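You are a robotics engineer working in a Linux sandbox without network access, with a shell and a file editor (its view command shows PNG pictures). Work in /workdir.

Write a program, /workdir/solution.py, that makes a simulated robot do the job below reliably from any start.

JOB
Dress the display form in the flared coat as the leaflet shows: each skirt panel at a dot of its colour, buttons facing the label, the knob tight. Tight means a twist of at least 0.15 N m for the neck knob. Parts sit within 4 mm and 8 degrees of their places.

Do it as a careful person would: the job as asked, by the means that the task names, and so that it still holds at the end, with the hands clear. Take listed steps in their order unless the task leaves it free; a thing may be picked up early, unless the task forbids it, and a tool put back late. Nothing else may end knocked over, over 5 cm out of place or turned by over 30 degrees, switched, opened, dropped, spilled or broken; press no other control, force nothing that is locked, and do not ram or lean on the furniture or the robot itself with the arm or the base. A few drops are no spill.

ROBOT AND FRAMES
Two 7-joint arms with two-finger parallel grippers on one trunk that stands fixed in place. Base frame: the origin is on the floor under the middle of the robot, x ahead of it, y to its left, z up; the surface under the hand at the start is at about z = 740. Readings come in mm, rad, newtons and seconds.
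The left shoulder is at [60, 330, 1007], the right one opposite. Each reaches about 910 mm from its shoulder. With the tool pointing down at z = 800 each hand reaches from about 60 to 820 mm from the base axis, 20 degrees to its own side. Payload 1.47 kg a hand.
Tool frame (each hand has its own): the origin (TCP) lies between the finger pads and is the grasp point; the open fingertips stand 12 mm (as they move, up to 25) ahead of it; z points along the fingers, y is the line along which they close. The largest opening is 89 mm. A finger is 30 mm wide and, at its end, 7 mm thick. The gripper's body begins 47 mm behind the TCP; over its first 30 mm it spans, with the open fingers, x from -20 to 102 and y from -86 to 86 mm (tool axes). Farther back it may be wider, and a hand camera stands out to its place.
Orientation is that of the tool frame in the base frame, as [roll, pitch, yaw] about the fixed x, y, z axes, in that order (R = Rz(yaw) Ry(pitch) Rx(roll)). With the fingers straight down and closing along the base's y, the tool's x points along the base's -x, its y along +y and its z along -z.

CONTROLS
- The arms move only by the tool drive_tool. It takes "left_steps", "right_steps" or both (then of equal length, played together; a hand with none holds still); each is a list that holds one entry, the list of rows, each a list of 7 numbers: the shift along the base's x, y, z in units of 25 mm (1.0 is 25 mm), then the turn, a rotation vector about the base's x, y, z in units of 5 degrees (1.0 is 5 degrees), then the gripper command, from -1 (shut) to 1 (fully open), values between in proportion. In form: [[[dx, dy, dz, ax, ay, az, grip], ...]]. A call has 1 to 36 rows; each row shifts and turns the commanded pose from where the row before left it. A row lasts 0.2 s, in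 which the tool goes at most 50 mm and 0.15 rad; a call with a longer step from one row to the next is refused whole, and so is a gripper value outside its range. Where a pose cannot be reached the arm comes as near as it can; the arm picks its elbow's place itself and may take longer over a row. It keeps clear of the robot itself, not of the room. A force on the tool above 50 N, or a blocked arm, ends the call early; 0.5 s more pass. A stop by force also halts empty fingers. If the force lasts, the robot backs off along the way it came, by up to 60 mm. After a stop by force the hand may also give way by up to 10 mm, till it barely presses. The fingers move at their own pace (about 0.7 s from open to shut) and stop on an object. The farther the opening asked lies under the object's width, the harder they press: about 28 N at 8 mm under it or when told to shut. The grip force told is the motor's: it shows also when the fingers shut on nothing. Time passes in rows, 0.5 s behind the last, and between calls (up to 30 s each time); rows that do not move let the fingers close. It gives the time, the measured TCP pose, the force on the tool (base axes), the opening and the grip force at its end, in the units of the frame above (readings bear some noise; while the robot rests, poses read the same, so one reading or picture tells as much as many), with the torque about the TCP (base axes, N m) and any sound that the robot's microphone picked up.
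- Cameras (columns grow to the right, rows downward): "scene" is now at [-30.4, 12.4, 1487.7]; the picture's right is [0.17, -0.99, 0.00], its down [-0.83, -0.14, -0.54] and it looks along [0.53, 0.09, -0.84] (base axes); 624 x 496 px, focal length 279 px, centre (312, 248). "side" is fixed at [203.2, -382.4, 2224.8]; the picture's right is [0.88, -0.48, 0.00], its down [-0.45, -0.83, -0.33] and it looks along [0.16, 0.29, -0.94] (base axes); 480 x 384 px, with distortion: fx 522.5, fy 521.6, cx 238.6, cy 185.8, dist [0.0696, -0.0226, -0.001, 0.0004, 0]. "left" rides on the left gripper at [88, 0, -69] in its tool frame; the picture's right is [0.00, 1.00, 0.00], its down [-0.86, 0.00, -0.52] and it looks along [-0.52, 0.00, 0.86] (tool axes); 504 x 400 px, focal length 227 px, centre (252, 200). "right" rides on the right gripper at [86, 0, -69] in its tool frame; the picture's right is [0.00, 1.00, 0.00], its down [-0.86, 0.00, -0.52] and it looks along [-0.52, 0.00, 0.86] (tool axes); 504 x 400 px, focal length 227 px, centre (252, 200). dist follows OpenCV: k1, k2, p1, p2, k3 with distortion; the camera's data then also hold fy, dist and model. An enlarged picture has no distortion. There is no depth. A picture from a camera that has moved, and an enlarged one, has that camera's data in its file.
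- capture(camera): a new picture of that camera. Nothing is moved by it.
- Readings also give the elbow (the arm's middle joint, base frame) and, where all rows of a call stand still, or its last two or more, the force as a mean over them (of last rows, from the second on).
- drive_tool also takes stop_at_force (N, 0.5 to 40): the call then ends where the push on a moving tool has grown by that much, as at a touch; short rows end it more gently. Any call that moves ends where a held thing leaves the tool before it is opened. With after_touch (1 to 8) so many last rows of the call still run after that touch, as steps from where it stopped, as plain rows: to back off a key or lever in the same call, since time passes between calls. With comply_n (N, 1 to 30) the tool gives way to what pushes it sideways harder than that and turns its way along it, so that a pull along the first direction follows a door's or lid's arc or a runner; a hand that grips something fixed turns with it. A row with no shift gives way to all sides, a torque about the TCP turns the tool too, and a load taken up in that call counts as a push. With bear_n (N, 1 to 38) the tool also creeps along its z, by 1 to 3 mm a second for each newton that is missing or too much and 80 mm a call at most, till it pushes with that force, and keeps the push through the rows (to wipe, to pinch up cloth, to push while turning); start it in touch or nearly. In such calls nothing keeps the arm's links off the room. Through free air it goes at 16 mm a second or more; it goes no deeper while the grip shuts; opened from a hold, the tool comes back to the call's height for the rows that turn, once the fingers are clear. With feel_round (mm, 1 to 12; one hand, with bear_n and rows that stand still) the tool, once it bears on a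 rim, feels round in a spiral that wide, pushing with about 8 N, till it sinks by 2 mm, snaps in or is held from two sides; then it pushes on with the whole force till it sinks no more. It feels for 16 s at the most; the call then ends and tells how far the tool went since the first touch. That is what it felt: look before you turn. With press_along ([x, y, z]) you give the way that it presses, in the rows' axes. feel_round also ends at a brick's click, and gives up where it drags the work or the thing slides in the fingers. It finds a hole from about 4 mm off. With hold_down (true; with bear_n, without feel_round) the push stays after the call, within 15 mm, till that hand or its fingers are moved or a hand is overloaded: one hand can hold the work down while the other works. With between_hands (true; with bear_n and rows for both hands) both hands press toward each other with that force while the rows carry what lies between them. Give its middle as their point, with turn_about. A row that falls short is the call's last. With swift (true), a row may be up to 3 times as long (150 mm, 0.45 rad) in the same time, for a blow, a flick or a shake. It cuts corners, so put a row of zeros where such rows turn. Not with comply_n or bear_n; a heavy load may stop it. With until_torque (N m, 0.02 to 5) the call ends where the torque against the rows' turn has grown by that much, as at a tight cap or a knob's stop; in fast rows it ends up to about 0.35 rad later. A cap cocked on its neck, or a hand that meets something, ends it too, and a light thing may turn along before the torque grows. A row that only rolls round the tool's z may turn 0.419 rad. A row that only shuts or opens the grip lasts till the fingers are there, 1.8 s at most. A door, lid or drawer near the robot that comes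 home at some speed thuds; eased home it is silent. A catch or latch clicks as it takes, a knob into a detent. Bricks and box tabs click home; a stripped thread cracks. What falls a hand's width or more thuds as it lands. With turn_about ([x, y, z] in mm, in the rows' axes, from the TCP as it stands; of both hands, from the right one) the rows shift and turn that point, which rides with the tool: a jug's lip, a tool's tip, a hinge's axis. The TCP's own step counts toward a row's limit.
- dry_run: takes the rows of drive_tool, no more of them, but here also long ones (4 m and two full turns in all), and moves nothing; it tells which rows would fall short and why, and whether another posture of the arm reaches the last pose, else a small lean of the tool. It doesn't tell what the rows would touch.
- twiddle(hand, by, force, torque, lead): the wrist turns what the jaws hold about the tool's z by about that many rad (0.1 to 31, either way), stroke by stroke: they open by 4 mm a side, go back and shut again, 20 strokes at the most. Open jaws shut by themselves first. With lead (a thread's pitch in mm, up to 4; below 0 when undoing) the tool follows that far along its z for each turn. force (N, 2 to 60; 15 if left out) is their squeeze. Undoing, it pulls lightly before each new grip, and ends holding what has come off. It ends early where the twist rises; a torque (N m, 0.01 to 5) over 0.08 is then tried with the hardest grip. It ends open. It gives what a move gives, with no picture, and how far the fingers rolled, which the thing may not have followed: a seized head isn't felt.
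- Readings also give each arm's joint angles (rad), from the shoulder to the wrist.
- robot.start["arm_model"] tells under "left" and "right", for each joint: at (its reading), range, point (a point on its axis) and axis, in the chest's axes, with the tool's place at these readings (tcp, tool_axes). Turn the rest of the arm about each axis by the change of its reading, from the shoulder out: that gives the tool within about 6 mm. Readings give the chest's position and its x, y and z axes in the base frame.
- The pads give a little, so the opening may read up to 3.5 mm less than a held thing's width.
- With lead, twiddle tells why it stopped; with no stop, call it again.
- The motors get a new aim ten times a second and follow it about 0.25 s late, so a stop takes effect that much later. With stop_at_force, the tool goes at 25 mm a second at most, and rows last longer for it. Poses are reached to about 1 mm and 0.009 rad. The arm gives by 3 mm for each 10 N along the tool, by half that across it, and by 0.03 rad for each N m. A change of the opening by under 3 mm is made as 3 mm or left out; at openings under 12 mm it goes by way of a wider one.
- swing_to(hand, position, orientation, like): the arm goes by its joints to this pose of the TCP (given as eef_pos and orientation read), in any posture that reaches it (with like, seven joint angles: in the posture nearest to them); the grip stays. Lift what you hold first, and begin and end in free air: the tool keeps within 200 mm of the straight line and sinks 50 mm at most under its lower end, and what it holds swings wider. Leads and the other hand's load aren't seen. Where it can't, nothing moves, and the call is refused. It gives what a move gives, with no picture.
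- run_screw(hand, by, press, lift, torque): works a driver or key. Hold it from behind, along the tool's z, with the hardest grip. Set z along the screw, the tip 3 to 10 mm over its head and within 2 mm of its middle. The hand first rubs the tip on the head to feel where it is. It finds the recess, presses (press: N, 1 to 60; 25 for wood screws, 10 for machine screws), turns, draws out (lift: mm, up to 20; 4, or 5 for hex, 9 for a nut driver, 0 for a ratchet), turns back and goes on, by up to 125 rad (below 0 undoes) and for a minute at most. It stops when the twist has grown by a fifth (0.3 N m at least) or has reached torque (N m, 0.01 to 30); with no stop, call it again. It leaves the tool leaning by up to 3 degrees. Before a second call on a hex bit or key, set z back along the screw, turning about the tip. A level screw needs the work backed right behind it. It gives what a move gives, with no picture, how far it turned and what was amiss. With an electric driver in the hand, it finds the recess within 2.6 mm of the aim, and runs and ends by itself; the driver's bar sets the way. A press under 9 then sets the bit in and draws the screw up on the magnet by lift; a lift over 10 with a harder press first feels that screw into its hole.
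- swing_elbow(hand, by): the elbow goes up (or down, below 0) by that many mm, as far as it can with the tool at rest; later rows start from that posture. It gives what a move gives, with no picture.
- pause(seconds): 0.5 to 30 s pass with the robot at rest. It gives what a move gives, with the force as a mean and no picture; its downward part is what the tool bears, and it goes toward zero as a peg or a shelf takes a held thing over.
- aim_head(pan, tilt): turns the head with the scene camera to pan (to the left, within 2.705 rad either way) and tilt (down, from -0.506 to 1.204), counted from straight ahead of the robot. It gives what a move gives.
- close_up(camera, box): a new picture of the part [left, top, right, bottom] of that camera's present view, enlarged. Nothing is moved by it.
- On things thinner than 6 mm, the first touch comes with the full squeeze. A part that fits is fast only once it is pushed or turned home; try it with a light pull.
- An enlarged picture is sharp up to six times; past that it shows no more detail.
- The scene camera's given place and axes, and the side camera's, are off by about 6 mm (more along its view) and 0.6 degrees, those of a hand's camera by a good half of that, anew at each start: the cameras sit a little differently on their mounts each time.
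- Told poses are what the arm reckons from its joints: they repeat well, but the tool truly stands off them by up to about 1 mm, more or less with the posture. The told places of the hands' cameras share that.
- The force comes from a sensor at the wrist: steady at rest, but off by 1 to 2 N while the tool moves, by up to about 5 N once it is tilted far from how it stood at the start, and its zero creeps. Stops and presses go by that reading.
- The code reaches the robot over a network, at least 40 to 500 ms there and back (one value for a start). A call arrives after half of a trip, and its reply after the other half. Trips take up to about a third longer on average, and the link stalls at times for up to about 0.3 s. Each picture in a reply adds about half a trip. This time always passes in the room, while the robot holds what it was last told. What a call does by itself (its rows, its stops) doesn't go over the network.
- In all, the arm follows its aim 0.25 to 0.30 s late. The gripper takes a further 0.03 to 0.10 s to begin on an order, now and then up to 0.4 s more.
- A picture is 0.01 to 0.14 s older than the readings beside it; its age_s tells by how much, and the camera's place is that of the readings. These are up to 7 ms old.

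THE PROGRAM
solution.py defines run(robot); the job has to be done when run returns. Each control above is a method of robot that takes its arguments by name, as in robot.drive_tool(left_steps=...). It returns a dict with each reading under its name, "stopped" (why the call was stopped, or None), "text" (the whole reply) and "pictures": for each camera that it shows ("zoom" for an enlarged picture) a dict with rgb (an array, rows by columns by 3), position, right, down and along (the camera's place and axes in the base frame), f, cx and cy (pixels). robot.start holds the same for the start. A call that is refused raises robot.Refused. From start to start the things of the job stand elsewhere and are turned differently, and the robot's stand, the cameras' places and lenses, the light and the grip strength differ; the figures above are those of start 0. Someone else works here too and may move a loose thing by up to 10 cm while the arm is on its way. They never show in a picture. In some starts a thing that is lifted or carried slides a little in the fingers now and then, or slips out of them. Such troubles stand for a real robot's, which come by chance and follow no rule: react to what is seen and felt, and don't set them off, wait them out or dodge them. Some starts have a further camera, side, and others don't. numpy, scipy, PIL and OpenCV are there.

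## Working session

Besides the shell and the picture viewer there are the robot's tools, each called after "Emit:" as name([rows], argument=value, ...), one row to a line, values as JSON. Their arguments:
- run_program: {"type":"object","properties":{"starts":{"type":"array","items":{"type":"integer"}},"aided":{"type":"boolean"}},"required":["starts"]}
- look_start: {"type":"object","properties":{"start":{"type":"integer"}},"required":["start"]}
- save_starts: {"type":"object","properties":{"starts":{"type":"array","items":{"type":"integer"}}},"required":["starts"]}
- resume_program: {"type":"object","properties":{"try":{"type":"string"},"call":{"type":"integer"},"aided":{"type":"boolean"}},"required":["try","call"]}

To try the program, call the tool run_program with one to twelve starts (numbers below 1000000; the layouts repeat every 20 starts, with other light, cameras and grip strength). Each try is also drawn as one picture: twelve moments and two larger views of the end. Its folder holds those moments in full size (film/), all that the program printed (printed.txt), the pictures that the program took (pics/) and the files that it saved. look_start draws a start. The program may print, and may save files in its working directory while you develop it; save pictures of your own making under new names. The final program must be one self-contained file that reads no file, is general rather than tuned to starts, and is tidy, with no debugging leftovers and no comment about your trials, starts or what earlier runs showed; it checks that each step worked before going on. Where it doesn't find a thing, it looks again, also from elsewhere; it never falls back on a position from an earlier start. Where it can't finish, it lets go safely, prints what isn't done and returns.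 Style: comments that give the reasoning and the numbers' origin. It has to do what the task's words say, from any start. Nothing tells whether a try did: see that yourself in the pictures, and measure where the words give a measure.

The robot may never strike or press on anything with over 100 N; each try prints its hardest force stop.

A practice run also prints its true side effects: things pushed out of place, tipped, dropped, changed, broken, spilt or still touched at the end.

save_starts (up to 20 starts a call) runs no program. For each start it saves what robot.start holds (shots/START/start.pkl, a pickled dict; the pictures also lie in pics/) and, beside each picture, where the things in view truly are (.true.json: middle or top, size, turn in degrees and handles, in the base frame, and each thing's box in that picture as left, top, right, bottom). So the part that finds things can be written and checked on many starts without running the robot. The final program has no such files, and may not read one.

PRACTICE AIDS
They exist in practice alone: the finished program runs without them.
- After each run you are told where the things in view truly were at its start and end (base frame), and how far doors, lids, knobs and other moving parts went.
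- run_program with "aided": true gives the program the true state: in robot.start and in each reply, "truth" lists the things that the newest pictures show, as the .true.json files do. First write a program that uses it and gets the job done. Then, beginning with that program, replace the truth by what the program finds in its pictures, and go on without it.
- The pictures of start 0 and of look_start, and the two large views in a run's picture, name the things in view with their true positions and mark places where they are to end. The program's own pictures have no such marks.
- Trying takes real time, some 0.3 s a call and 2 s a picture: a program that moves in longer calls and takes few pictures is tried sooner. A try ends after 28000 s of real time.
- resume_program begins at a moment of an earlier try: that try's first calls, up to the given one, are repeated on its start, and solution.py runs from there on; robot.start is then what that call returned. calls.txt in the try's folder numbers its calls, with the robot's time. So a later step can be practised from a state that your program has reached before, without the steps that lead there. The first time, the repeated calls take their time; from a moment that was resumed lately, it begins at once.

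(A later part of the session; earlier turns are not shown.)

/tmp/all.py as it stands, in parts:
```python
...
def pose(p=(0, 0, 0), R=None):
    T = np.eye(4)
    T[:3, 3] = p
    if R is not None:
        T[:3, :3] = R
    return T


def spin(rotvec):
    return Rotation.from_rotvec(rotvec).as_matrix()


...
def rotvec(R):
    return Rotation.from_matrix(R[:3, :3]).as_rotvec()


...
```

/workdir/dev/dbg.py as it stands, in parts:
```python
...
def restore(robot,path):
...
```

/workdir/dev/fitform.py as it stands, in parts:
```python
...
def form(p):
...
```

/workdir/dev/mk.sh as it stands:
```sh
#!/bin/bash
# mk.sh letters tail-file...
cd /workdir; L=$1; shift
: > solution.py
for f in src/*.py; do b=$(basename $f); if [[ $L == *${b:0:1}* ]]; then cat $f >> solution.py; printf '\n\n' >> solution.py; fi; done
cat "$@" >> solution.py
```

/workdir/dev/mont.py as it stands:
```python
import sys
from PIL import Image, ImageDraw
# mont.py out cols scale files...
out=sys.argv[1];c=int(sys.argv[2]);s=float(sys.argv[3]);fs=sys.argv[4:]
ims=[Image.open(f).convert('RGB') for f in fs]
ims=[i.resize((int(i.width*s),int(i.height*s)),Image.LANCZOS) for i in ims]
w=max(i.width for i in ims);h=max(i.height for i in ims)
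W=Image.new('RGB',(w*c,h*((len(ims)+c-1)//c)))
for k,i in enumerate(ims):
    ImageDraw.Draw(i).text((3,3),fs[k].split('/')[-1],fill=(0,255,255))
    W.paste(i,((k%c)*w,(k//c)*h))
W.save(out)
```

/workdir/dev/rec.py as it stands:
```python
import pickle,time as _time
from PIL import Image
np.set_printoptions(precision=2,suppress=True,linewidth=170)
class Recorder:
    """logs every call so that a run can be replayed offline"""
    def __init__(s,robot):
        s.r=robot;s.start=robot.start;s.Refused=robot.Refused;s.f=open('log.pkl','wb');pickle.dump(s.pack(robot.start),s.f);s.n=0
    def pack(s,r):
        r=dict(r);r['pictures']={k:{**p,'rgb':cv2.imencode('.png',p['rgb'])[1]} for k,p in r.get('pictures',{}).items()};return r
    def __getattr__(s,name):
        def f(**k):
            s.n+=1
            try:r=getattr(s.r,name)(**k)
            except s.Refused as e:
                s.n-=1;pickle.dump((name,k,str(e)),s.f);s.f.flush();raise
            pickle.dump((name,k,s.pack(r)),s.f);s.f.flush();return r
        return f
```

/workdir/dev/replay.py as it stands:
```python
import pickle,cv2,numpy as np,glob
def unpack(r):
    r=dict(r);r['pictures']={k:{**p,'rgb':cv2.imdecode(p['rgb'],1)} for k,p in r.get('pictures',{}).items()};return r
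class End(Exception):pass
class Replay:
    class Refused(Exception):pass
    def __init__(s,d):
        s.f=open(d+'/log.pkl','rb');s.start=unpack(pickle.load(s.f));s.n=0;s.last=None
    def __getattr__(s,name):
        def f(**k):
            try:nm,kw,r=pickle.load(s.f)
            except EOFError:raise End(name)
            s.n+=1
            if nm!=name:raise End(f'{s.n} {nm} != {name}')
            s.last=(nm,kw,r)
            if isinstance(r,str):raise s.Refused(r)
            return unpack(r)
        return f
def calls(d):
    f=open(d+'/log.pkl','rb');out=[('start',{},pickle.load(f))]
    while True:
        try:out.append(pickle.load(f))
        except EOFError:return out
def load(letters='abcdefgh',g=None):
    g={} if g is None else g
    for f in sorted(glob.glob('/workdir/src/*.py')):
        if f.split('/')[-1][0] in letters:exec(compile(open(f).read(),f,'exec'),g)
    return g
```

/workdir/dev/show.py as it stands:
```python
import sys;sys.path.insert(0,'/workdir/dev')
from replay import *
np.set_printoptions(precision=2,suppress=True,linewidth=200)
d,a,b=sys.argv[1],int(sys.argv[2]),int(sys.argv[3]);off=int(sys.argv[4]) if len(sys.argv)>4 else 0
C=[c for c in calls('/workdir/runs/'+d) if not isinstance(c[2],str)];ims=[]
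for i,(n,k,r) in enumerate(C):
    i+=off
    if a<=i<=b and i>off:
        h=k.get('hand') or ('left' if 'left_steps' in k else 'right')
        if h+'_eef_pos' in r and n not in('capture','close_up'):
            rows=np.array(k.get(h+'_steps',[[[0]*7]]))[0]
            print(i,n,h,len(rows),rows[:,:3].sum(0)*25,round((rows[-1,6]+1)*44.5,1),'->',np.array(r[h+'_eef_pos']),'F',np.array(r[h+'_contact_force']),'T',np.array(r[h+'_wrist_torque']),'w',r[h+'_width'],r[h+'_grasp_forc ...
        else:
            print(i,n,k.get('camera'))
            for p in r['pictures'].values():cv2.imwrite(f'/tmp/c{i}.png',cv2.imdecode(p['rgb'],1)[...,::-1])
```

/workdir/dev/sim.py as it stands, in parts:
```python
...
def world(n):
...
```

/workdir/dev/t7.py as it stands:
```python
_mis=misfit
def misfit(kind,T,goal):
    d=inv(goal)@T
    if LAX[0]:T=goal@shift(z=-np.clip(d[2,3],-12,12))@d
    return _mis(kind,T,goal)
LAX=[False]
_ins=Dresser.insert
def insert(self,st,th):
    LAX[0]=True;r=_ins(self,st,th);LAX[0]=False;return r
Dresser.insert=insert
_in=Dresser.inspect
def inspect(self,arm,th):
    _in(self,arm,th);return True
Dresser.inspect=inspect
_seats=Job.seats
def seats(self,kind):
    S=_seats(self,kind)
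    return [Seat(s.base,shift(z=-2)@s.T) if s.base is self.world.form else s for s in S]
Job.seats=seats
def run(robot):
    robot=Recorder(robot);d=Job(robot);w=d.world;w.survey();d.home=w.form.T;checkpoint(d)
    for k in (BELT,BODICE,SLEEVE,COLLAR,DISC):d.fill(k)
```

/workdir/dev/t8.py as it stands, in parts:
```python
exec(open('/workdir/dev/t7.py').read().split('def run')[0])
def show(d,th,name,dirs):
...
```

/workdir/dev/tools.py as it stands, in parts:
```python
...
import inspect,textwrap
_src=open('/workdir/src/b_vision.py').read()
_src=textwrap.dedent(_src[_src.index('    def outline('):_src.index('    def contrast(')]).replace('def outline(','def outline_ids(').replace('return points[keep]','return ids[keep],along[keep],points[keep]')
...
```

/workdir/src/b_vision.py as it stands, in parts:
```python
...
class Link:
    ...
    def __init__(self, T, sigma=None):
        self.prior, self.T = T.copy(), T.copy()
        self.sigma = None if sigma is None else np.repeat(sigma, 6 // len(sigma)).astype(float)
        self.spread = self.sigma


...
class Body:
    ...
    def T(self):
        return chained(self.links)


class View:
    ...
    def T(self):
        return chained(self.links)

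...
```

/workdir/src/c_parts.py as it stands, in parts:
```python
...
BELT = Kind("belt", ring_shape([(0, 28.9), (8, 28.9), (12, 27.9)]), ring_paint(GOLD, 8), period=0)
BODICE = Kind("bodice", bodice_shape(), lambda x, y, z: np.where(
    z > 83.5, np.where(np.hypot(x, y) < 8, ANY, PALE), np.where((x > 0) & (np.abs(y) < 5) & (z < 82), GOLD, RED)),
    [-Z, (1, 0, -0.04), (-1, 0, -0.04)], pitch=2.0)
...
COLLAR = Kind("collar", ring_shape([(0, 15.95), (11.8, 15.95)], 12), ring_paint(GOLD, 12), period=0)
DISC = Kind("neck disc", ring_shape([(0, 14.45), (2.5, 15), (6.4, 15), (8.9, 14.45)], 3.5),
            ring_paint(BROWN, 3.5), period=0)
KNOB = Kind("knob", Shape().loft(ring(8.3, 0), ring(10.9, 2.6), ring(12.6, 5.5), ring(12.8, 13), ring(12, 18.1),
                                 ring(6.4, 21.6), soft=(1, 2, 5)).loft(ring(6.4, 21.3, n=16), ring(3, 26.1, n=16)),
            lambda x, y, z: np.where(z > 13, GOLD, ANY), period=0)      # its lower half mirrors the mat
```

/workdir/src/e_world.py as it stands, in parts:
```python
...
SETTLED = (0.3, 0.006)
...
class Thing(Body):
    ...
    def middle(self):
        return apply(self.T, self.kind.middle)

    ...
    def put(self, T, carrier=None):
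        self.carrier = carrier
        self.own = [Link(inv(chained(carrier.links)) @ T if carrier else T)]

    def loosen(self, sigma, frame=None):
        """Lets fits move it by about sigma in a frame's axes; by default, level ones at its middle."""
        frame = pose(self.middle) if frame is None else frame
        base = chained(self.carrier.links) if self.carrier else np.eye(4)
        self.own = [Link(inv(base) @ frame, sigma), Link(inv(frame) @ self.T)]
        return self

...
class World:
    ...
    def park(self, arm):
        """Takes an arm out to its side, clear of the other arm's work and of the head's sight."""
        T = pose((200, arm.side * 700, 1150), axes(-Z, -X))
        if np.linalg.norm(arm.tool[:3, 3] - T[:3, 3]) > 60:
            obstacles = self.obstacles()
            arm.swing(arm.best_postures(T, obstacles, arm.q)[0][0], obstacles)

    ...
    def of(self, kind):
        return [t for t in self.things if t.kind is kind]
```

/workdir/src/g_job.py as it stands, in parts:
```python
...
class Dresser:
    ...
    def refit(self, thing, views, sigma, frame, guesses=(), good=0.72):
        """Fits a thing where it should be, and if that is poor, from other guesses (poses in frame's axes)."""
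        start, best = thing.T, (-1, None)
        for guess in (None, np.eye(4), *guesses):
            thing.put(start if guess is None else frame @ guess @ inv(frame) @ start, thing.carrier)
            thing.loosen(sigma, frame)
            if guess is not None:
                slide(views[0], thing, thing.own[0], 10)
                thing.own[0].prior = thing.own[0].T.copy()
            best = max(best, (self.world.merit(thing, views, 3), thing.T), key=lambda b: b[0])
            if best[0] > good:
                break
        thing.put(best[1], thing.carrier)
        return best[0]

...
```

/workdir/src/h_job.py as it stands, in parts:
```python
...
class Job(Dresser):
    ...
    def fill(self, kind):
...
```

```bash
cd /workdir/runs/021_start0 && grep -v "^ *File\|^ *~\|^ *\^" printed.txt | cut -c1-170 | head -120; ls | tr '\n' ' '
```

```text
[125 232s] refit sleeve 0.95 2 moved [-0.6  0.1  1.6  0.2 -0.2 -0.1]
[129 241s] take sleeve left True cost 0.0 grip [2] w 20.7 F [ 0.2 -0.7 -0.3]
[131 241s] refit sleeve 0.82 2 moved [ 0.  -0.5  0.4  0.   0.3  0.3]
   carried: strays(direct) 47 dq 4.0
[135 246s] refit sleeve 0.85 2 moved [-0.1 -0.2 -0.3 -0.2 -0.2  0.1]
[135 246s]   sight [24.8  0.7 42.7 -0.2 -0.1 -0.1] F [ 0.1 -1.  -0.6] w 20.7
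[138 248s] refit sleeve 0.84 2 moved [ 0.3 -0.2  1.6  0.1  0.3 -0. ]
[138 248s]   sight [-0.5 -0.2 24.5  0.3  0.  -0. ] F [-0.2 -0.4 -0.7] w 20.7
[139]    stopped: stopped in row 21 (left hand): the force on the tool changed by as much as was asked; the commanded pose now lies on the row's line, as far along as the
[141 254s] refit sleeve 0.84 2 moved [ 0.2 -0.2  0.9  0.1  0.2 -0.1]
[141 254s]   sight [-0.1  0.3  0.4 -0.2 -0.  -0.3] F [-0.2 -0.5  0.3] w 20.7
[145 257s] refit sleeve 0.95 2 moved [ 0.5 -0.   1.   0.3  1.6  0.6]
[145 257s] INSPECT sleeve True [0.  0.2 0.5 0.1 1.4 0.2] form [510.  110.3 764.9] -180.0
[145 257s] checkpoint  43
[151 267s] refit sleeve 0.91 2 moved [ 1.  -0.2  1.7 -0.1  0.1  0.1]
[155 276s] take sleeve left True cost 0.0 grip [2] w 20.7 F [ 0.1 -1.  -0.5]
[157 276s] refit sleeve 0.84 2 moved [-0.3 -0.4 -0.4  0.3  0.2  0.3]
   carried: strays(direct) 11 dq 3.0
[161 280s] refit sleeve 0.86 2 moved [-0.5  0.1 -0.9  0.2 -0.4 -0.2]
[161 280s]   sight [24.7  0.6 43.9  0.  -0.  -0.3] F [ 0.5 -0.6  0.1] w 20.7
[164 283s] refit sleeve 0.86 2 moved [-0.1  0.   0.2 -0.  -0.1  0.1]
[164 283s]   sight [-0.1  0.4 22.8 -0.  -0.2 -0.2] F [ 0.2 -0.9  0.4] w 20.7
[167 288s] refit sleeve 0.84 2 moved [ 0.1 -0.   0.7 -0.1  0.1  0.3]
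[167 288s]   sight [-0.4  0.1  0.5 -0.2 -0.1  0.2] F [ 0.6 -0.8  0.3] w 20.7
[171 292s] refit sleeve 0.89 2 moved [ 0.4 -0.3  1.  -0.   0.4  0. ]
[171 292s] INSPECT sleeve True [-0.2  0.2  0.4 -0.1  0.2  0.1] form [510.1 109.8 764.8] -180.0
[171 292s] checkpoint  85
[171 292s] checkpoint  85
[178 305s] refit collar 0.85 2 moved [ 0.2 -0.2  0.6  0.2  0.6  2.3]
[182 314s] take collar right True cost 0.1 grip [0] w 32.5 F [-0.4  0.6  0.1]
   carried: strays(direct) 0 dq 2.4
[197 339s] refit collar 0.75 2 moved [ 0.3  0.3  1.3  2.7 -0.3 -0.8]
   carried: strays(direct) 15 dq 4.3
[201 344s] refit collar 0.75 2 moved [-0.7 -0.1 -0.6 -0.2  0.5  0.8]
[201 344s]   sight [-0.8 -0.7 57.  -0.2  0.5  0.9] F [-0.2 -0.3 -0.2] w 32.5
[204 346s] refit collar 0.83 2 moved [-0.1 -0.1 -0.1 -0.2 -0.  -0.2]
[204 346s]   sight [-0.1  0.  21.2 -0.2 -0.1 -0.2] F [-0.9  0.5  0.1] w 32.5
[206 352s] refit collar 0.86 1 moved [ 0.4  0.   0.3  0.2 -0.3 -0.8]
[206 352s]   sight [ 0.4 -0.5  1.1  0.2 -0.1 -0.6] F [-0.4  0.2  0.5] w 31.9
[210 355s] refit collar 0.88 2 moved [-0.   0.2 -0.4 -0.4  0.6  0.1]
[210 355s] INSPECT collar True [ 0.2 -0.7  0.1 -0.2  0.4 -0.3] form [509.6 110.1 765.1] -180.0
[210 355s] checkpoint  157
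[210 355s] checkpoint  157
[217 365s] refit neck disc 0.9 2 moved [ 0.6 -0.3  0.5  0.1 -0.5  1.6]
[221 374s] take neck disc right True cost 0.0 grip [0] w 30.0 F [-0.3  0.6  0.3]
   carried: strays(direct) 5 dq 2.7
[237 401s] refit neck disc 0.84 2 moved [-0.   0.  -0.6  0.4  0.   0.5]
   carried: strays(direct) 11 dq 2.9
[240 404s] refit neck disc 0.92 2 moved [-0.3  0.1 -0.2  0.1 -0.1 -0. ]
[240 404s]   sight [-0.4  0.1 45.3  0.1 -0.1  0. ] F [-0.7  0.1 -0.2] w 30.0
[243 406s] refit neck disc 0.92 2 moved [-0.1 -0.  -0.1  0.   0.1  0.4]
[243 406s]   sight [ 0.4  0.1 20.2  0.1  0.2  0.4] F [-0.7  0.1  0.3] w 30.0
[246 412s] refit neck disc 0.87 2 moved [-0.1 -0.1 -0.1  0.   0.1  0.2]
[246 412s]   sight [-0.5 -0.4  2.   0.2  0.3  0.1] F [-0.9  0.3  0.1] w 30.0
[250 415s] refit neck disc 0.84 2 moved [-0.7 -0.2 -4.4  0.9  0.5 -0.2]
[250 415s] INSPECT neck disc False [-0.3  0.4  5.3  4.2  2.9 -0.3] form [510.6 109.7 763.4] 179.9
[250 415s] checkpoint  222
[250 415s] checkpoint  222
[255 422s] refit knob 0.88 2 moved [-2.2  0.8 -0.6 -0.1  0.1 -8.2]
[259 430s] take knob right True cost 0.0 grip [0] w 25.6 F [-0.7  0.3 -0.4]
   carried: strays(direct) 0 dq 2.4
[273 455s] refit knob 0.81 1 moved [-0.1  0.  -0.5 -0.   0.3  0.1]
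   carried: strays(direct) 41 dq 3.8
[277 458s] refit knob 0.87 2 moved [-0.1 -0.1 -0.2  0.1 -0.2 -0. ]
[277 458s] ASTRAY form [513. 109. 890.] None
[277 458s] checkpoint  271
   carried: strays(direct) 141 dq 8.5
[290 482s] FOUND form [511. 110. 884.] up [-0.    0.01  1.  ]
Traceback (most recent call last):
<run_path>.Astray: the form has gone astray

During handling of the above exception, another exception occurred:

Traceback (most recent call last):
ValueError: <<run_path>.Thing object at 0x7f36eb183380> is not in list
calls.txt ck0145.pkl ck0171.pkl ck0210.pkl ck0250.pkl ck0277.pkl col0.pkl col0.png col1.pkl col1.png film film.png kno0.pkl kno0.png kno1.pkl kno1.png log.pkl nec0.pkl nec0.png nec1.pkl nec1.png o0125_refit.jpg o0135_sight.jpg o0138_sight.jpg o0141_sight.jpg o0145_inspect.jpg o0151_refit.jpg o0161_sight.jpg o0164_sight.jpg o0167_sight.jpg o0171_inspect.jpg o0178_refit.jpg o0201_sight.jpg o0204_sight.jpg o0206_sight.jpg o0210_inspect.jpg o0217_refit.jpg o0240_sight.jpg o0243_sight.jpg o0246_sight.jpg o0250_inspect.jpg o0255_refit.jpg pics printed.txt solution.py 
```

```bash
cd /workdir/runs/021_start0 && python ../../dev/mont.py /tmp/m.png 3 1 col0.png col1.png nec0.png nec1.png kno0.png kno1.png; python ../../dev/mont.py /tmp/m2.png 1 1 o0243_sight.jpg o0246_sight.jpg o0250_inspect.jpg
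```

```text
(no output)
```

View /tmp/m.png

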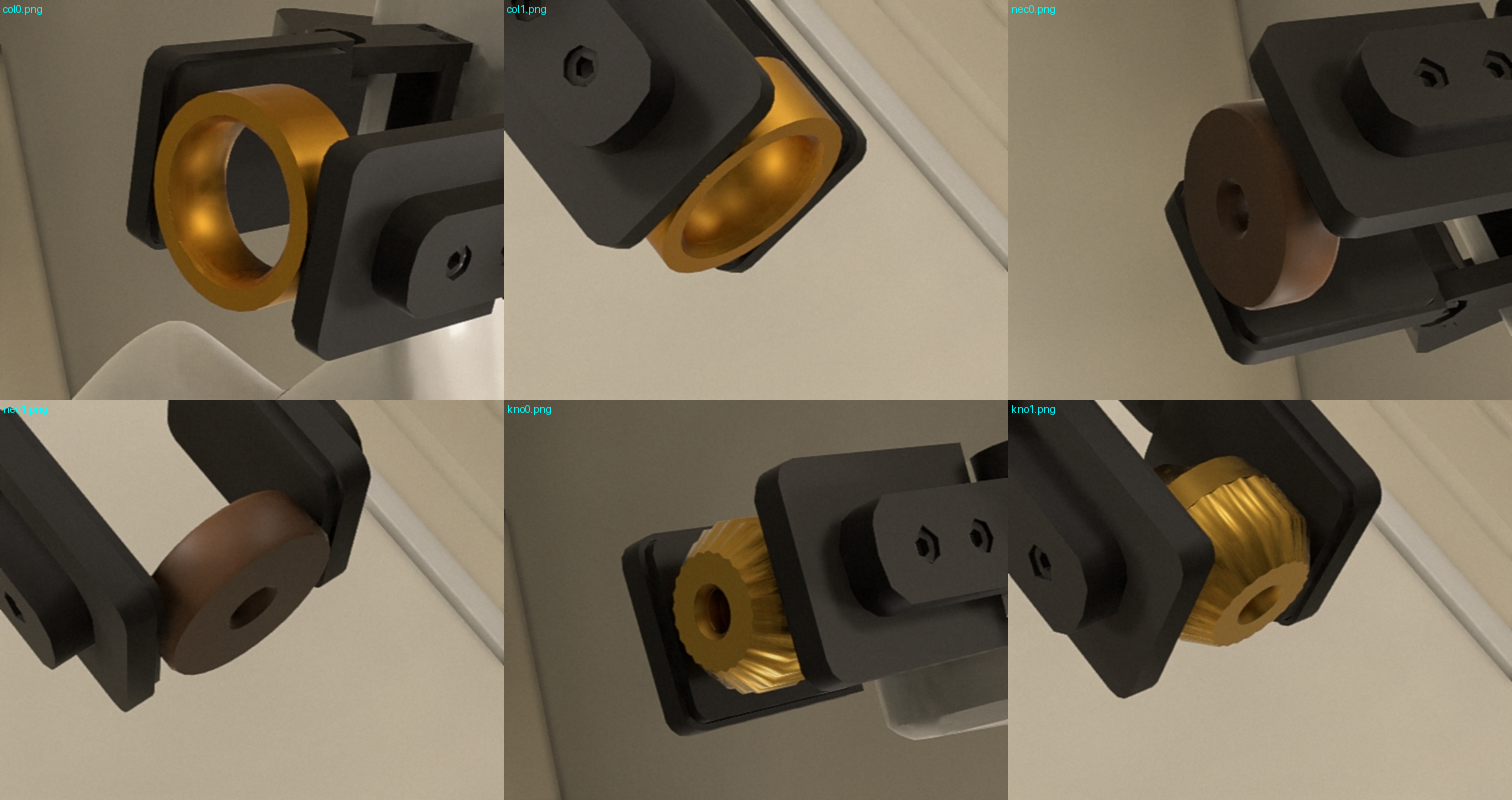

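View /tmp/m2.png

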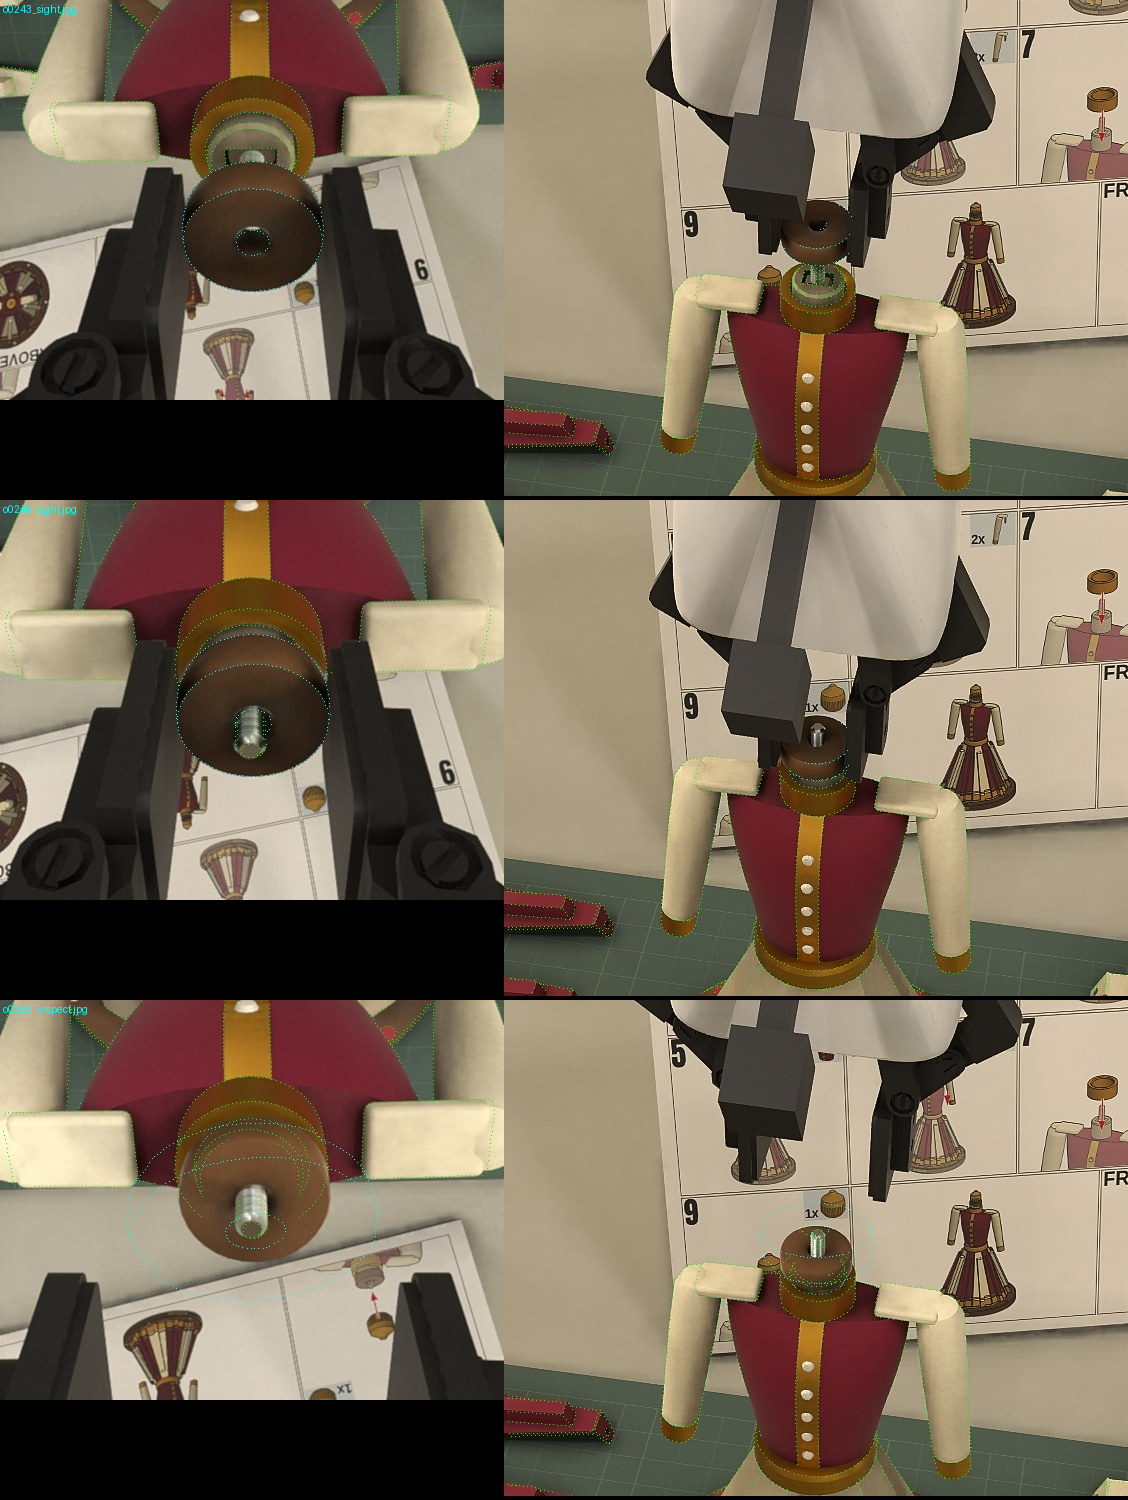

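```bash
cd /workdir && python - <<'EOF'
import pickle,numpy as np
for n in (145,210,250):
    S=pickle.load(open(f'runs/021_start0/ck0{n}.pkl','rb'))
    print(n,[(k[:4],float(f'{np.abs(T[:3,:3]@T[:3,:3].T-np.eye(3)).max():.1e}')) for k,T,_,_ in S['things'] if 'panel' not in k])
EOF
sed -n '208,211p;248,252p' runs/021_start0/calls.txt | cut -c1-150
python - <<'EOF'
import re
p='/workdir/src/b_vision.py';s=open(p).read()
s=s.replace("""        self.prior, self.T = T.copy(), T.copy()
""","""        # The rotation is squared up, or rounding errors would grow from one fit to the next.
        self.prior = self.T = pose(T[:3, 3], spin(rotvec(T)))
""")
open(p,'w').write(s)
p='/workdir/src/g_job.py';s=open(p).read()
s=s.replace("thing.own[0].prior = thing.own[0].T.copy()","thing.own[0].prior = thing.own[0].T")
open(p,'w').write(s)
EOF
cat > dev/t9.py <<'EOF'
exec(open('/workdir/dev/t7.py').read().split('def run')[0])
def run(robot):
    robot=Recorder(robot);d=restore(robot,'/workdir/runs/021_start0/ck0250.pkl');w=d.world;d.home=w.form.T
    t=w.of(DISC)[0];t.put(w.form.T@t.seat.T,w.form);t.loosen(SETTLED,t.T)
    d.fill(KNOB)
    for a in w.arms:w.park(a)
EOF
dev/mk.sh abcdefgh dev/rec.py dev/dbg.py dev/t9.py
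```

```text
145 [('form', 3.3e-08), ('coll', 4e-12), ('neck', 4e-12), ('knob', 4e-12), ('slee', 4e-12), ('bodi', 9.6e-08), ('belt', 3.6e-08), ('slee', 1.4e-06), ('slee', 4e-12)]
210 [('form', 0.00022), ('coll', 0.0092), ('neck', 4e-12), ('knob', 4e-12), ('slee', 4e-12), ('bodi', 0.00029), ('belt', 0.00022), ('slee', 0.00022), ('slee', 0.00033)]
250 [('form', 0.018), ('coll', 0.027), ('neck', 1.6), ('knob', 4e-12), ('slee', 4e-12), ('bodi', 0.018), ('belt', 0.018), ('slee', 0.018), ('slee', 0.018)]
208 354.8 s drive_tool
209 354.9 s close_up
210 355.0 s close_up
211 358.0 s drive_tool
248 415.2 s drive_tool
249 415.3 s close_up
250 415.4 s close_up
251 418.6 s drive_tool
252 420.3 s swing_to
```

Emit:
resume_program(try="runs/021_start0", call=250)

```text
start 0: the program ran to its end; ended at 643 s after 37 calls; force stops 0; side effects: none; picture: runs/022_start0/film.png
truly, at the start (base frame, mm): skirt panel middle [358.0, 323.0, 755.0], turned 180.0 degrees; skirt panel middle [424.0, 323.0, 755.0], turned 180.0 degrees; skirt panel middle [490.0, 323.0, 755.0], turned 180.0 degrees; skirt panel middle [556.0, 323.0, 755.0], turned 180.0 degrees; skirt panel middle [622.0, 323.0, 755.0], turned 180.0 degrees; skirt panel middle [358.0, -103.0, 755.0], turned 0.0 degrees; skirt panel middle [424.0, -103.0, 755.0], turned 0.0 degrees; skirt panel middle [490.0, -103.0, 755.0], turned 0.0 degrees; skirt panel middle [556.0, -103.0, 755.0], turned 0.0 degrees; skirt panel middle [622.0, -103.0, 755.0], turned 0.0 degrees; coat sleeve middle [570.0, 507.0, 816.0], turned 90.0 degrees; coat sleeve middle [570.0, 443.0, 816.0], turned -90.0 degrees; waist belt middle [320.0, -313.0, 754.0], turned -35.0 degrees; coat bodice middle [337.0, 472.0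, 799.0], turned 92.0 degrees; stand collar middle [644.0, -308.0, 755.0], turned -28.0 degrees; neck disc middle [530.0, -305.0, 753.0], turned -5.0 degrees
truly, at the end (base frame, mm): skirt panel middle [358.0, 323.0, 755.0], turned 180.0 degrees; skirt panel middle [424.0, 323.0, 755.0], turned 180.0 degrees; skirt panel middle [490.0, 323.0, 755.0], turned 180.0 degrees; skirt panel middle [556.0, 323.0, 755.0], turned 180.0 degrees; skirt panel middle [622.0, 323.0, 755.0], turned 180.0 degrees; skirt panel middle [358.0, -103.0, 755.0], turned 0.0 degrees; skirt panel middle [424.0, -103.0, 755.0], turned 0.0 degrees; skirt panel middle [490.0, -103.0, 755.0], turned 0.0 degrees; skirt panel middle [556.0, -103.0, 755.0], turned 0.0 degrees; skirt panel middle [622.0, -103.0, 755.0], turned 0.0 degrees; coat sleeve middle [511.0, 159.0, 939.0], turned 89.0 degrees; coat sleeve middle [510.0, 61.0, 939.0], turned -91.0 degrees; waist belt middle [510.0, 111.0, 896.0], turned 126.0 degrees; coat bodice middle [510.0, 110.0, 952.0], turned -91.0 degrees; stand collar middle [511.0, 110.0, 991.0], turned 30.0 degrees; neck disc middle [510.0, 111.0, 1006.0], turned 29.0 degrees
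171, 1.002], 'fingers rolled': 21.118, 'strokes': 7}
time: 563.8
left_eef_pos: [199.8, 699.6, 1149.7]
left_orientation: [-3.141, -0.003, 3.142]
left_contact_force: [-0.1, -0.7, 0.0]
left_mean force: [-0.22, -0.95, -0.11]
left_wrist_torque: [0.1, -0.03, 0.01]
left_width: 88.7
left_grasp_force: 0.0
left_joint angles: [-0.634, -0.278, -0.464, 1.766, -0.126, 1.625, 2.051]
left_elbow: [18.1, 328.1, 1302.1]
right_eef_pos: [510.4, 110.1, 1038.8]
right_orientation: [3.126, 0.0, -2.081]
right_contact_force: [-0.6, 0.5, 0.6]
right_mean force: [-0.52, 0.56, 0.31]
right_wrist_torque: [-0.09, -0.08, 0.0]
right_width: 38.8
right_grasp_force: 0.0
right_joint angles: [0.878, 0.616, -0.194, 0.986, 0.126, 1.555, 2.798]
right_elbow: [203.1, -174.0, 1216.1]
chest position: [0.0, -0.1, 1007.0]
chest axes: [[1.0, 0.0, 0.0], [0.0, 1.0, 0.0], [0.0, 0.0, 1.0]]
head pan, tilt: [0.171, 1.002]
fingers rolled: 16.057
strokes: 6
{'stopped': None, 'time': 563.8, 'chest position': [0.0, -0.1, 1007.0], 'chest axes': [[1.0, 0.0, 0.0], [0.0, 1.0, 0.0], [0.0, 0.0, 1.0]], 'head pan, tilt': [0.171, 1.002], 'fingers rolled': 16.057, 'strokes': 6}
time: 633.0
left_eef_pos: [199.8, 699.6, 1149.7]
left_orientation: [-3.141, -0.003, 3.142]
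left_contact_force: [0.2, -1.0, 0.0]
left_mean force: [0.05, -0.97, -0.01]
left_wrist_torque: [0.14, 0.02, 0.01]
left_width: 88.7
left_grasp_force: 0.1
left_joint angles: [-0.635, -0.278, -0.464, 1.766, -0.126, 1.625, 2.051]
left_elbow: [18.1, 328.1, 1302.1]
right_eef_pos: [511.0, 109.0, 1037.2]
right_orientation: [-3.136, 0.026, -0.695]
right_contact_force: [-0.5, 0.4, 0.3]
right_mean force: [-0.4, 0.37, 0.24]
right_wrist_torque: [-0.05, -0.05, 0.02]
right_width: 38.8
right_grasp_force: 0.0
right_joint angles: [0.747, 0.593, 0.026, 1.021, 0.01, 1.525, 1.463]
right_elbow: [211.1, -188.1, 1221.0]
chest position: [0.0, -0.1, 1007.0]
chest axes: [[1.0, 0.0, 0.0], [0.0, 1.0, 0.0], [0.0, 0.0, 1.0]]
head pan, tilt: [0.171, 1.002]
fingers rolled: 14.294
strokes: 7
stopped: the twist at the wrist rose to the torque asked for
{'stopped': 'the twist at the wrist rose to the torque asked for', 'time': 633.0, 'chest position': [0.0, -0.1, 1007.0], 'chest axes': [[1.0, 0.0, 0.0], [0.0, 1.0, 0.0], [0.0, 0.0, 1.0]], 'head pan, tilt': [0.171, 1.002], 'fingers rolled': 14.294, 'strokes': 7}
[284 636s] refit knob 0.92 2 moved [  -0.3   -0.1    0.6    0.8   -0.9 -107.7]
[284 636s] INSPECT knob True [0.4 0.4 0.8 0.2 0.1 0.6] form [510.3 109.2 764. ] 179.3
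[284 636s] checkpoint  393
```

```bash
cd /workdir/runs/022_start0 && grep -v "^left_\|^chest\|^head\|right_elbow\|^{" printed.txt | cut -c1-200 | head -80; python ../../dev/show.py 022_start0 265 284 250 | cut -c1-230; ls
```

```text
[255 420s] refit knob 0.89 2 moved [-2.2  1.  -0.1 -0.1  0.3 -6.3]
[259 428s] take knob right True cost 0.0 grip [0] w 25.6 F [-0.6  0.  -0.6]
[261 428s] refit knob 0.86 2 moved [ 0.1  0.  -1.1 -0.1 -0.5 -0.1]
   carried: strays(direct) 10 dq 2.9
[265 433s] refit knob 0.93 2 moved [-0.1  0.  -0.1  0.  -0.1 -0.4]
[265 433s]   sight [-1.6  1.6 34.  -0.1 -0.2 -0.5] F [-0.6  0.2 -0.6] w 25.6
[268 437s] refit knob 0.89 2 moved [-0.2  0.1  0.   0.1  0.1 -0.6]
[268 437s]   sight [ 0.6 -0.1 12.  -0.1 -0.1 -0.6] F [-0.4  0.  -0.1] w 25.6
[269]    stopped: stopped in row 6 (right hand): the force on the tool changed by as much as was asked; the commanded pose now lies on the row's line, as far along as the tool got [-0.5 -0.8  0.9]
[271 439s] refit knob 0.87 2 moved [-0.  -0.  -0.  -0.1 -0.3 -0.9]
[271 439s]   sight [ 0.   0.5  8.6 -0.3 -0.2 -1.1] F [-0.5 -0.8  0.9] w 25.6
time: 503.6
right_eef_pos: [510.3, 110.2, 1041.1]
right_orientation: [3.14, -0.005, -1.733]
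right_contact_force: [-0.5, 0.2, 0.2]
right_mean force: [-0.68, 0.19, 0.16]
right_wrist_torque: [-0.04, -0.07, 0.01]
right_width: 38.4
right_grasp_force: 0.0
right_joint angles: [0.85, 0.616, -0.133, 0.974, 0.075, 1.562, 2.471]
fingers rolled: 21.118
strokes: 7
time: 563.8
right_eef_pos: [510.4, 110.1, 1038.8]
right_orientation: [3.126, 0.0, -2.081]
right_contact_force: [-0.6, 0.5, 0.6]
right_mean force: [-0.52, 0.56, 0.31]
right_wrist_torque: [-0.09, -0.08, 0.0]
right_width: 38.8
right_grasp_force: 0.0
right_joint angles: [0.878, 0.616, -0.194, 0.986, 0.126, 1.555, 2.798]
fingers rolled: 16.057
strokes: 6
time: 633.0
right_eef_pos: [511.0, 109.0, 1037.2]
right_orientation: [-3.136, 0.026, -0.695]
right_contact_force: [-0.5, 0.4, 0.3]
right_mean force: [-0.4, 0.37, 0.24]
right_wrist_torque: [-0.05, -0.05, 0.02]
right_width: 38.8
right_grasp_force: 0.0
right_joint angles: [0.747, 0.593, 0.026, 1.021, 0.01, 1.525, 1.463]
fingers rolled: 14.294
strokes: 7
stopped: the twist at the wrist rose to the torque asked for
[284 636s] refit knob 0.92 2 moved [  -0.3   -0.1    0.6    0.8   -0.9 -107.7]
[284 636s] INSPECT knob True [0.4 0.4 0.8 0.2 0.1 0.6] form [510.3 109.2 764. ] 179.3
[284 636s] checkpoint  393
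265 close_up scene
266 drive_tool right 3 [ -0.94   0.11 -22.84] 16.6 -> [ 509.1  110.1 1048.3] F [-0.4  0.  -0.1] T [ 0.   -0.04  0.  ] w 25.6 22.3 
267 close_up right
268 close_up scene
269 drive_tool right 12 [  0.18   0.24 -11.82] 16.6 -> [ 510.1  110.  1045.3] F [-0.5 -0.8  0.9] T [-0.05 -0.06 -0.01] w 25.6 23.0 stopped in row 6 (right hand): the force on the tool changed by as much as was asked; the commanded
270 close_up right
271 close_up scene
272 twiddle right 1 [0 0 0] 44.5 -> [ 510.3  110.2 1041.1] F [-0.5  0.2  0.2] T [-0.04 -0.07  0.01] w 38.4 0.0  time: 503.6
left_eef_pos: [199.8, 699.6, 1149.7]
left_orientation: [-3.141, -0.003, 3.142]
left_contact_force: [-0.4, -0.7, 0.1]
left_mean force: [-0.46, -0.69, -0.01]
left_wrist_torque: [0.1, -0.06, 0.02]
left_width: 88.7
left_grasp_force: 0.1
left_joint angles: [-0.634, -0.278, -0.464, 1.766, -0.126, 1.625, 2.051]
left_elbow: [18.1, 328.1, 1302.1]
right_eef_pos: [510.3, 110.2, 1041.1]
right_orie
273 close_up right
274 close_up scene
275 twiddle right 1 [0 0 0] 44.5 -> [ 510.4  110.1 1038.8] F [-0.6  0.5  0.6] T [-0.09 -0.08  0.  ] w 38.8 0.0  time: 563.8
left_eef_pos: [199.8, 699.6, 1149.7]
left_orientation: [-3.141, -0.003, 3.142]
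left_contact_force: [-0.1, -0.7, 0.0]
left_mean force: [-0.22, -0.95, -0.11]
left_wrist_torque: [0.1, -0.03, 0.01]
left_width: 88.7
left_grasp_force: 0.0
left_joint angles: [-0.634, -0.278, -0.464, 1.766, -0.126, 1.625, 2.051]
left_elbow: [18.1, 328.1, 1302.1]
right_eef_pos: [510.4, 110.1, 1038.8]
right_orie
276 close_up right
277 close_up scene
278 twiddle right 1 [0 0 0] 44.5 -> [ 511.   109.  1037.2] F [-0.5  0.4  0.3] T [-0.05 -0.05  0.02] w 38.8 0.0 the twist at the wrist rose to the torque asked for time: 633.0
left_eef_pos: [199.8, 699.6, 1149.7]
left_orientation: [-3.141, -0.003, 3.142]
left_contact_force: [0.2, -1.0, 0.0]
left_mean force: [0.05, -0.97, -0.01]
left_wrist_torque: [0.14, 0.02, 0.01]
left_width: 88.7
left_grasp_force: 0.1
left_joint angles: [-0.635, -0.278, -0.464, 1.766, -0.126, 1.625, 2.051]
left_elbow: [18.1, 328.1, 1302.1]
right_eef_pos: [511.0, 109.0, 1037.2]
right_orient
279 close_up right
280 close_up scene
281 drive_tool right 1 [0. 0. 0.] 39.6 -> [ 511.   108.9 1037.1] F [-0.8  0.3  0.2] T [-0.04 -0.1   0.01] w 38.8 0.0 
282 drive_tool right 5 [ 0.74 -0.94 44.98] 39.6 -> [ 511.4  107.8 1082.2] F [-1.1  0.8  0.3] T [-0.12 -0.15  0.01] w 38.8 0.1 
283 close_up right
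284 close_up scene
calls.txt
ck0284.pkl
film
film.png
log.pkl
o0255_refit.jpg
o0265_sight.jpg
o0268_sight.jpg
o0271_sight.jpg
o0284_inspect.jpg
pics
printed.txt
solution.py
```

```bash
cd /workdir && cat > /tmp/a.py <<'EOF'
exec(open('/workdir/dev/sim.py').read())
for n in range(20):
    w,F=world(n)
    d=min(np.linalg.norm(F-a.shoulder[:2]) for a in w.arms)
    print(n,F,round(d),[(t.kind.name[:4],*(t.middle[:2]-F).round().astype(int).tolist()) for t in w.things if t.kind in(BELT,BODICE,COLLAR,DISC)])
EOF
cd dev && python /tmp/a.py; cd ..; python dev/mont.py /tmp/m.png 2 1 shots/17/pics/000_scene.png shots/1/pics/000_scene.png runs/022_start0/o0284_inspect.jpg
```

```text
0 [510. 110.] 501 [('belt', -190, -423), ('bodi', -173, 362), ('coll', 134, -418), ('neck', 20, -415)]
1 [660. 160.] 624 [('belt', -177, -393), ('bodi', 154, 407), ('coll', 3, -427), ('neck', -16, -367)]
2 [560. 110.] 546 [('belt', 22, -431), ('bodi', -60, 354), ('coll', -208, -301), ('neck', -194, -369)]
3 [610.  60.] 613 [('belt', 111, -422), ('bodi', -74, 514), ('coll', -152, -391), ('neck', -129, -446)]
4 [610.  10.] 636 [('belt', -75, -383), ('bodi', -105, 395), ('coll', 59, -430), ('neck', 3, -425)]
5 [510.  60.] 525 [('belt', -190, -76), ('bodi', -95, 482), ('coll', -3, -357), ('neck', -23, -445)]
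6 [610.  60.] 613 [('belt', -160, -378), ('bodi', -99, 523), ('coll', -43, -390), ('neck', 35, -360)]
7 [460.  60.] 483 [('belt', -176, -391), ('bodi', -53, 472), ('coll', -99, -381), ('neck', 4, -410)]
8 [460. -40.] 494 [('belt', -111, -434), ('bodi', 149, 340), ('coll', 5, -357), ('neck', 38, -427)]
9 [610.  60.] 613 [('belt', 146, -449), ('bodi', 227, 309), ('coll', -105, -445), ('neck', -83, -365)]
10 [560. 160.] 528 [('belt', 4, -446), ('bodi', -106, 422), ('coll', -159, -379), ('neck', 5, -356)]
11 [510. 160.] 481 [('belt', 57, -432), ('bodi', -92, 432), ('coll', -94, -412), ('neck', -184, -379)]
12 [510. -40.] 535 [('belt', -195, -360), ('bodi', -51, 376), ('coll', 114, -438), ('neck', -154, -438)]
13 [460. -40.] 494 [('belt', -104, -417), ('bodi', -3, 529), ('coll', -195, -423), ('neck', -32, -407)]
14 [560.  10.] 594 [('belt', -102, -379), ('bodi', 146, 432), ('coll', -181, -379), ('neck', 90, -422)]
15 [560.  60.] 568 [('belt', -143, -408), ('bodi', 232, 375), ('coll', 115, -412), ('neck', 57, -431)]
16 [610. 110.] 592 [('belt', -147, -393), ('bodi', -10, 364), ('coll', -66, -388), ('neck', 93, -428)]
17 [660.  10.] 680 [('belt', 34, -410), ('bodi', -9, 399), ('coll', -183, -96), ('neck', -44, -416)]
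18 [460.  60.] 483 [('belt', -83, -429), ('bodi', -21, 365), ('coll', -181, -396), ('neck', 35, -360)]
19 [560.  10.] 594 [('belt', 119, -437), ('bodi', -170, 417), ('coll', -85, -429), ('neck', -10, -423)]
```

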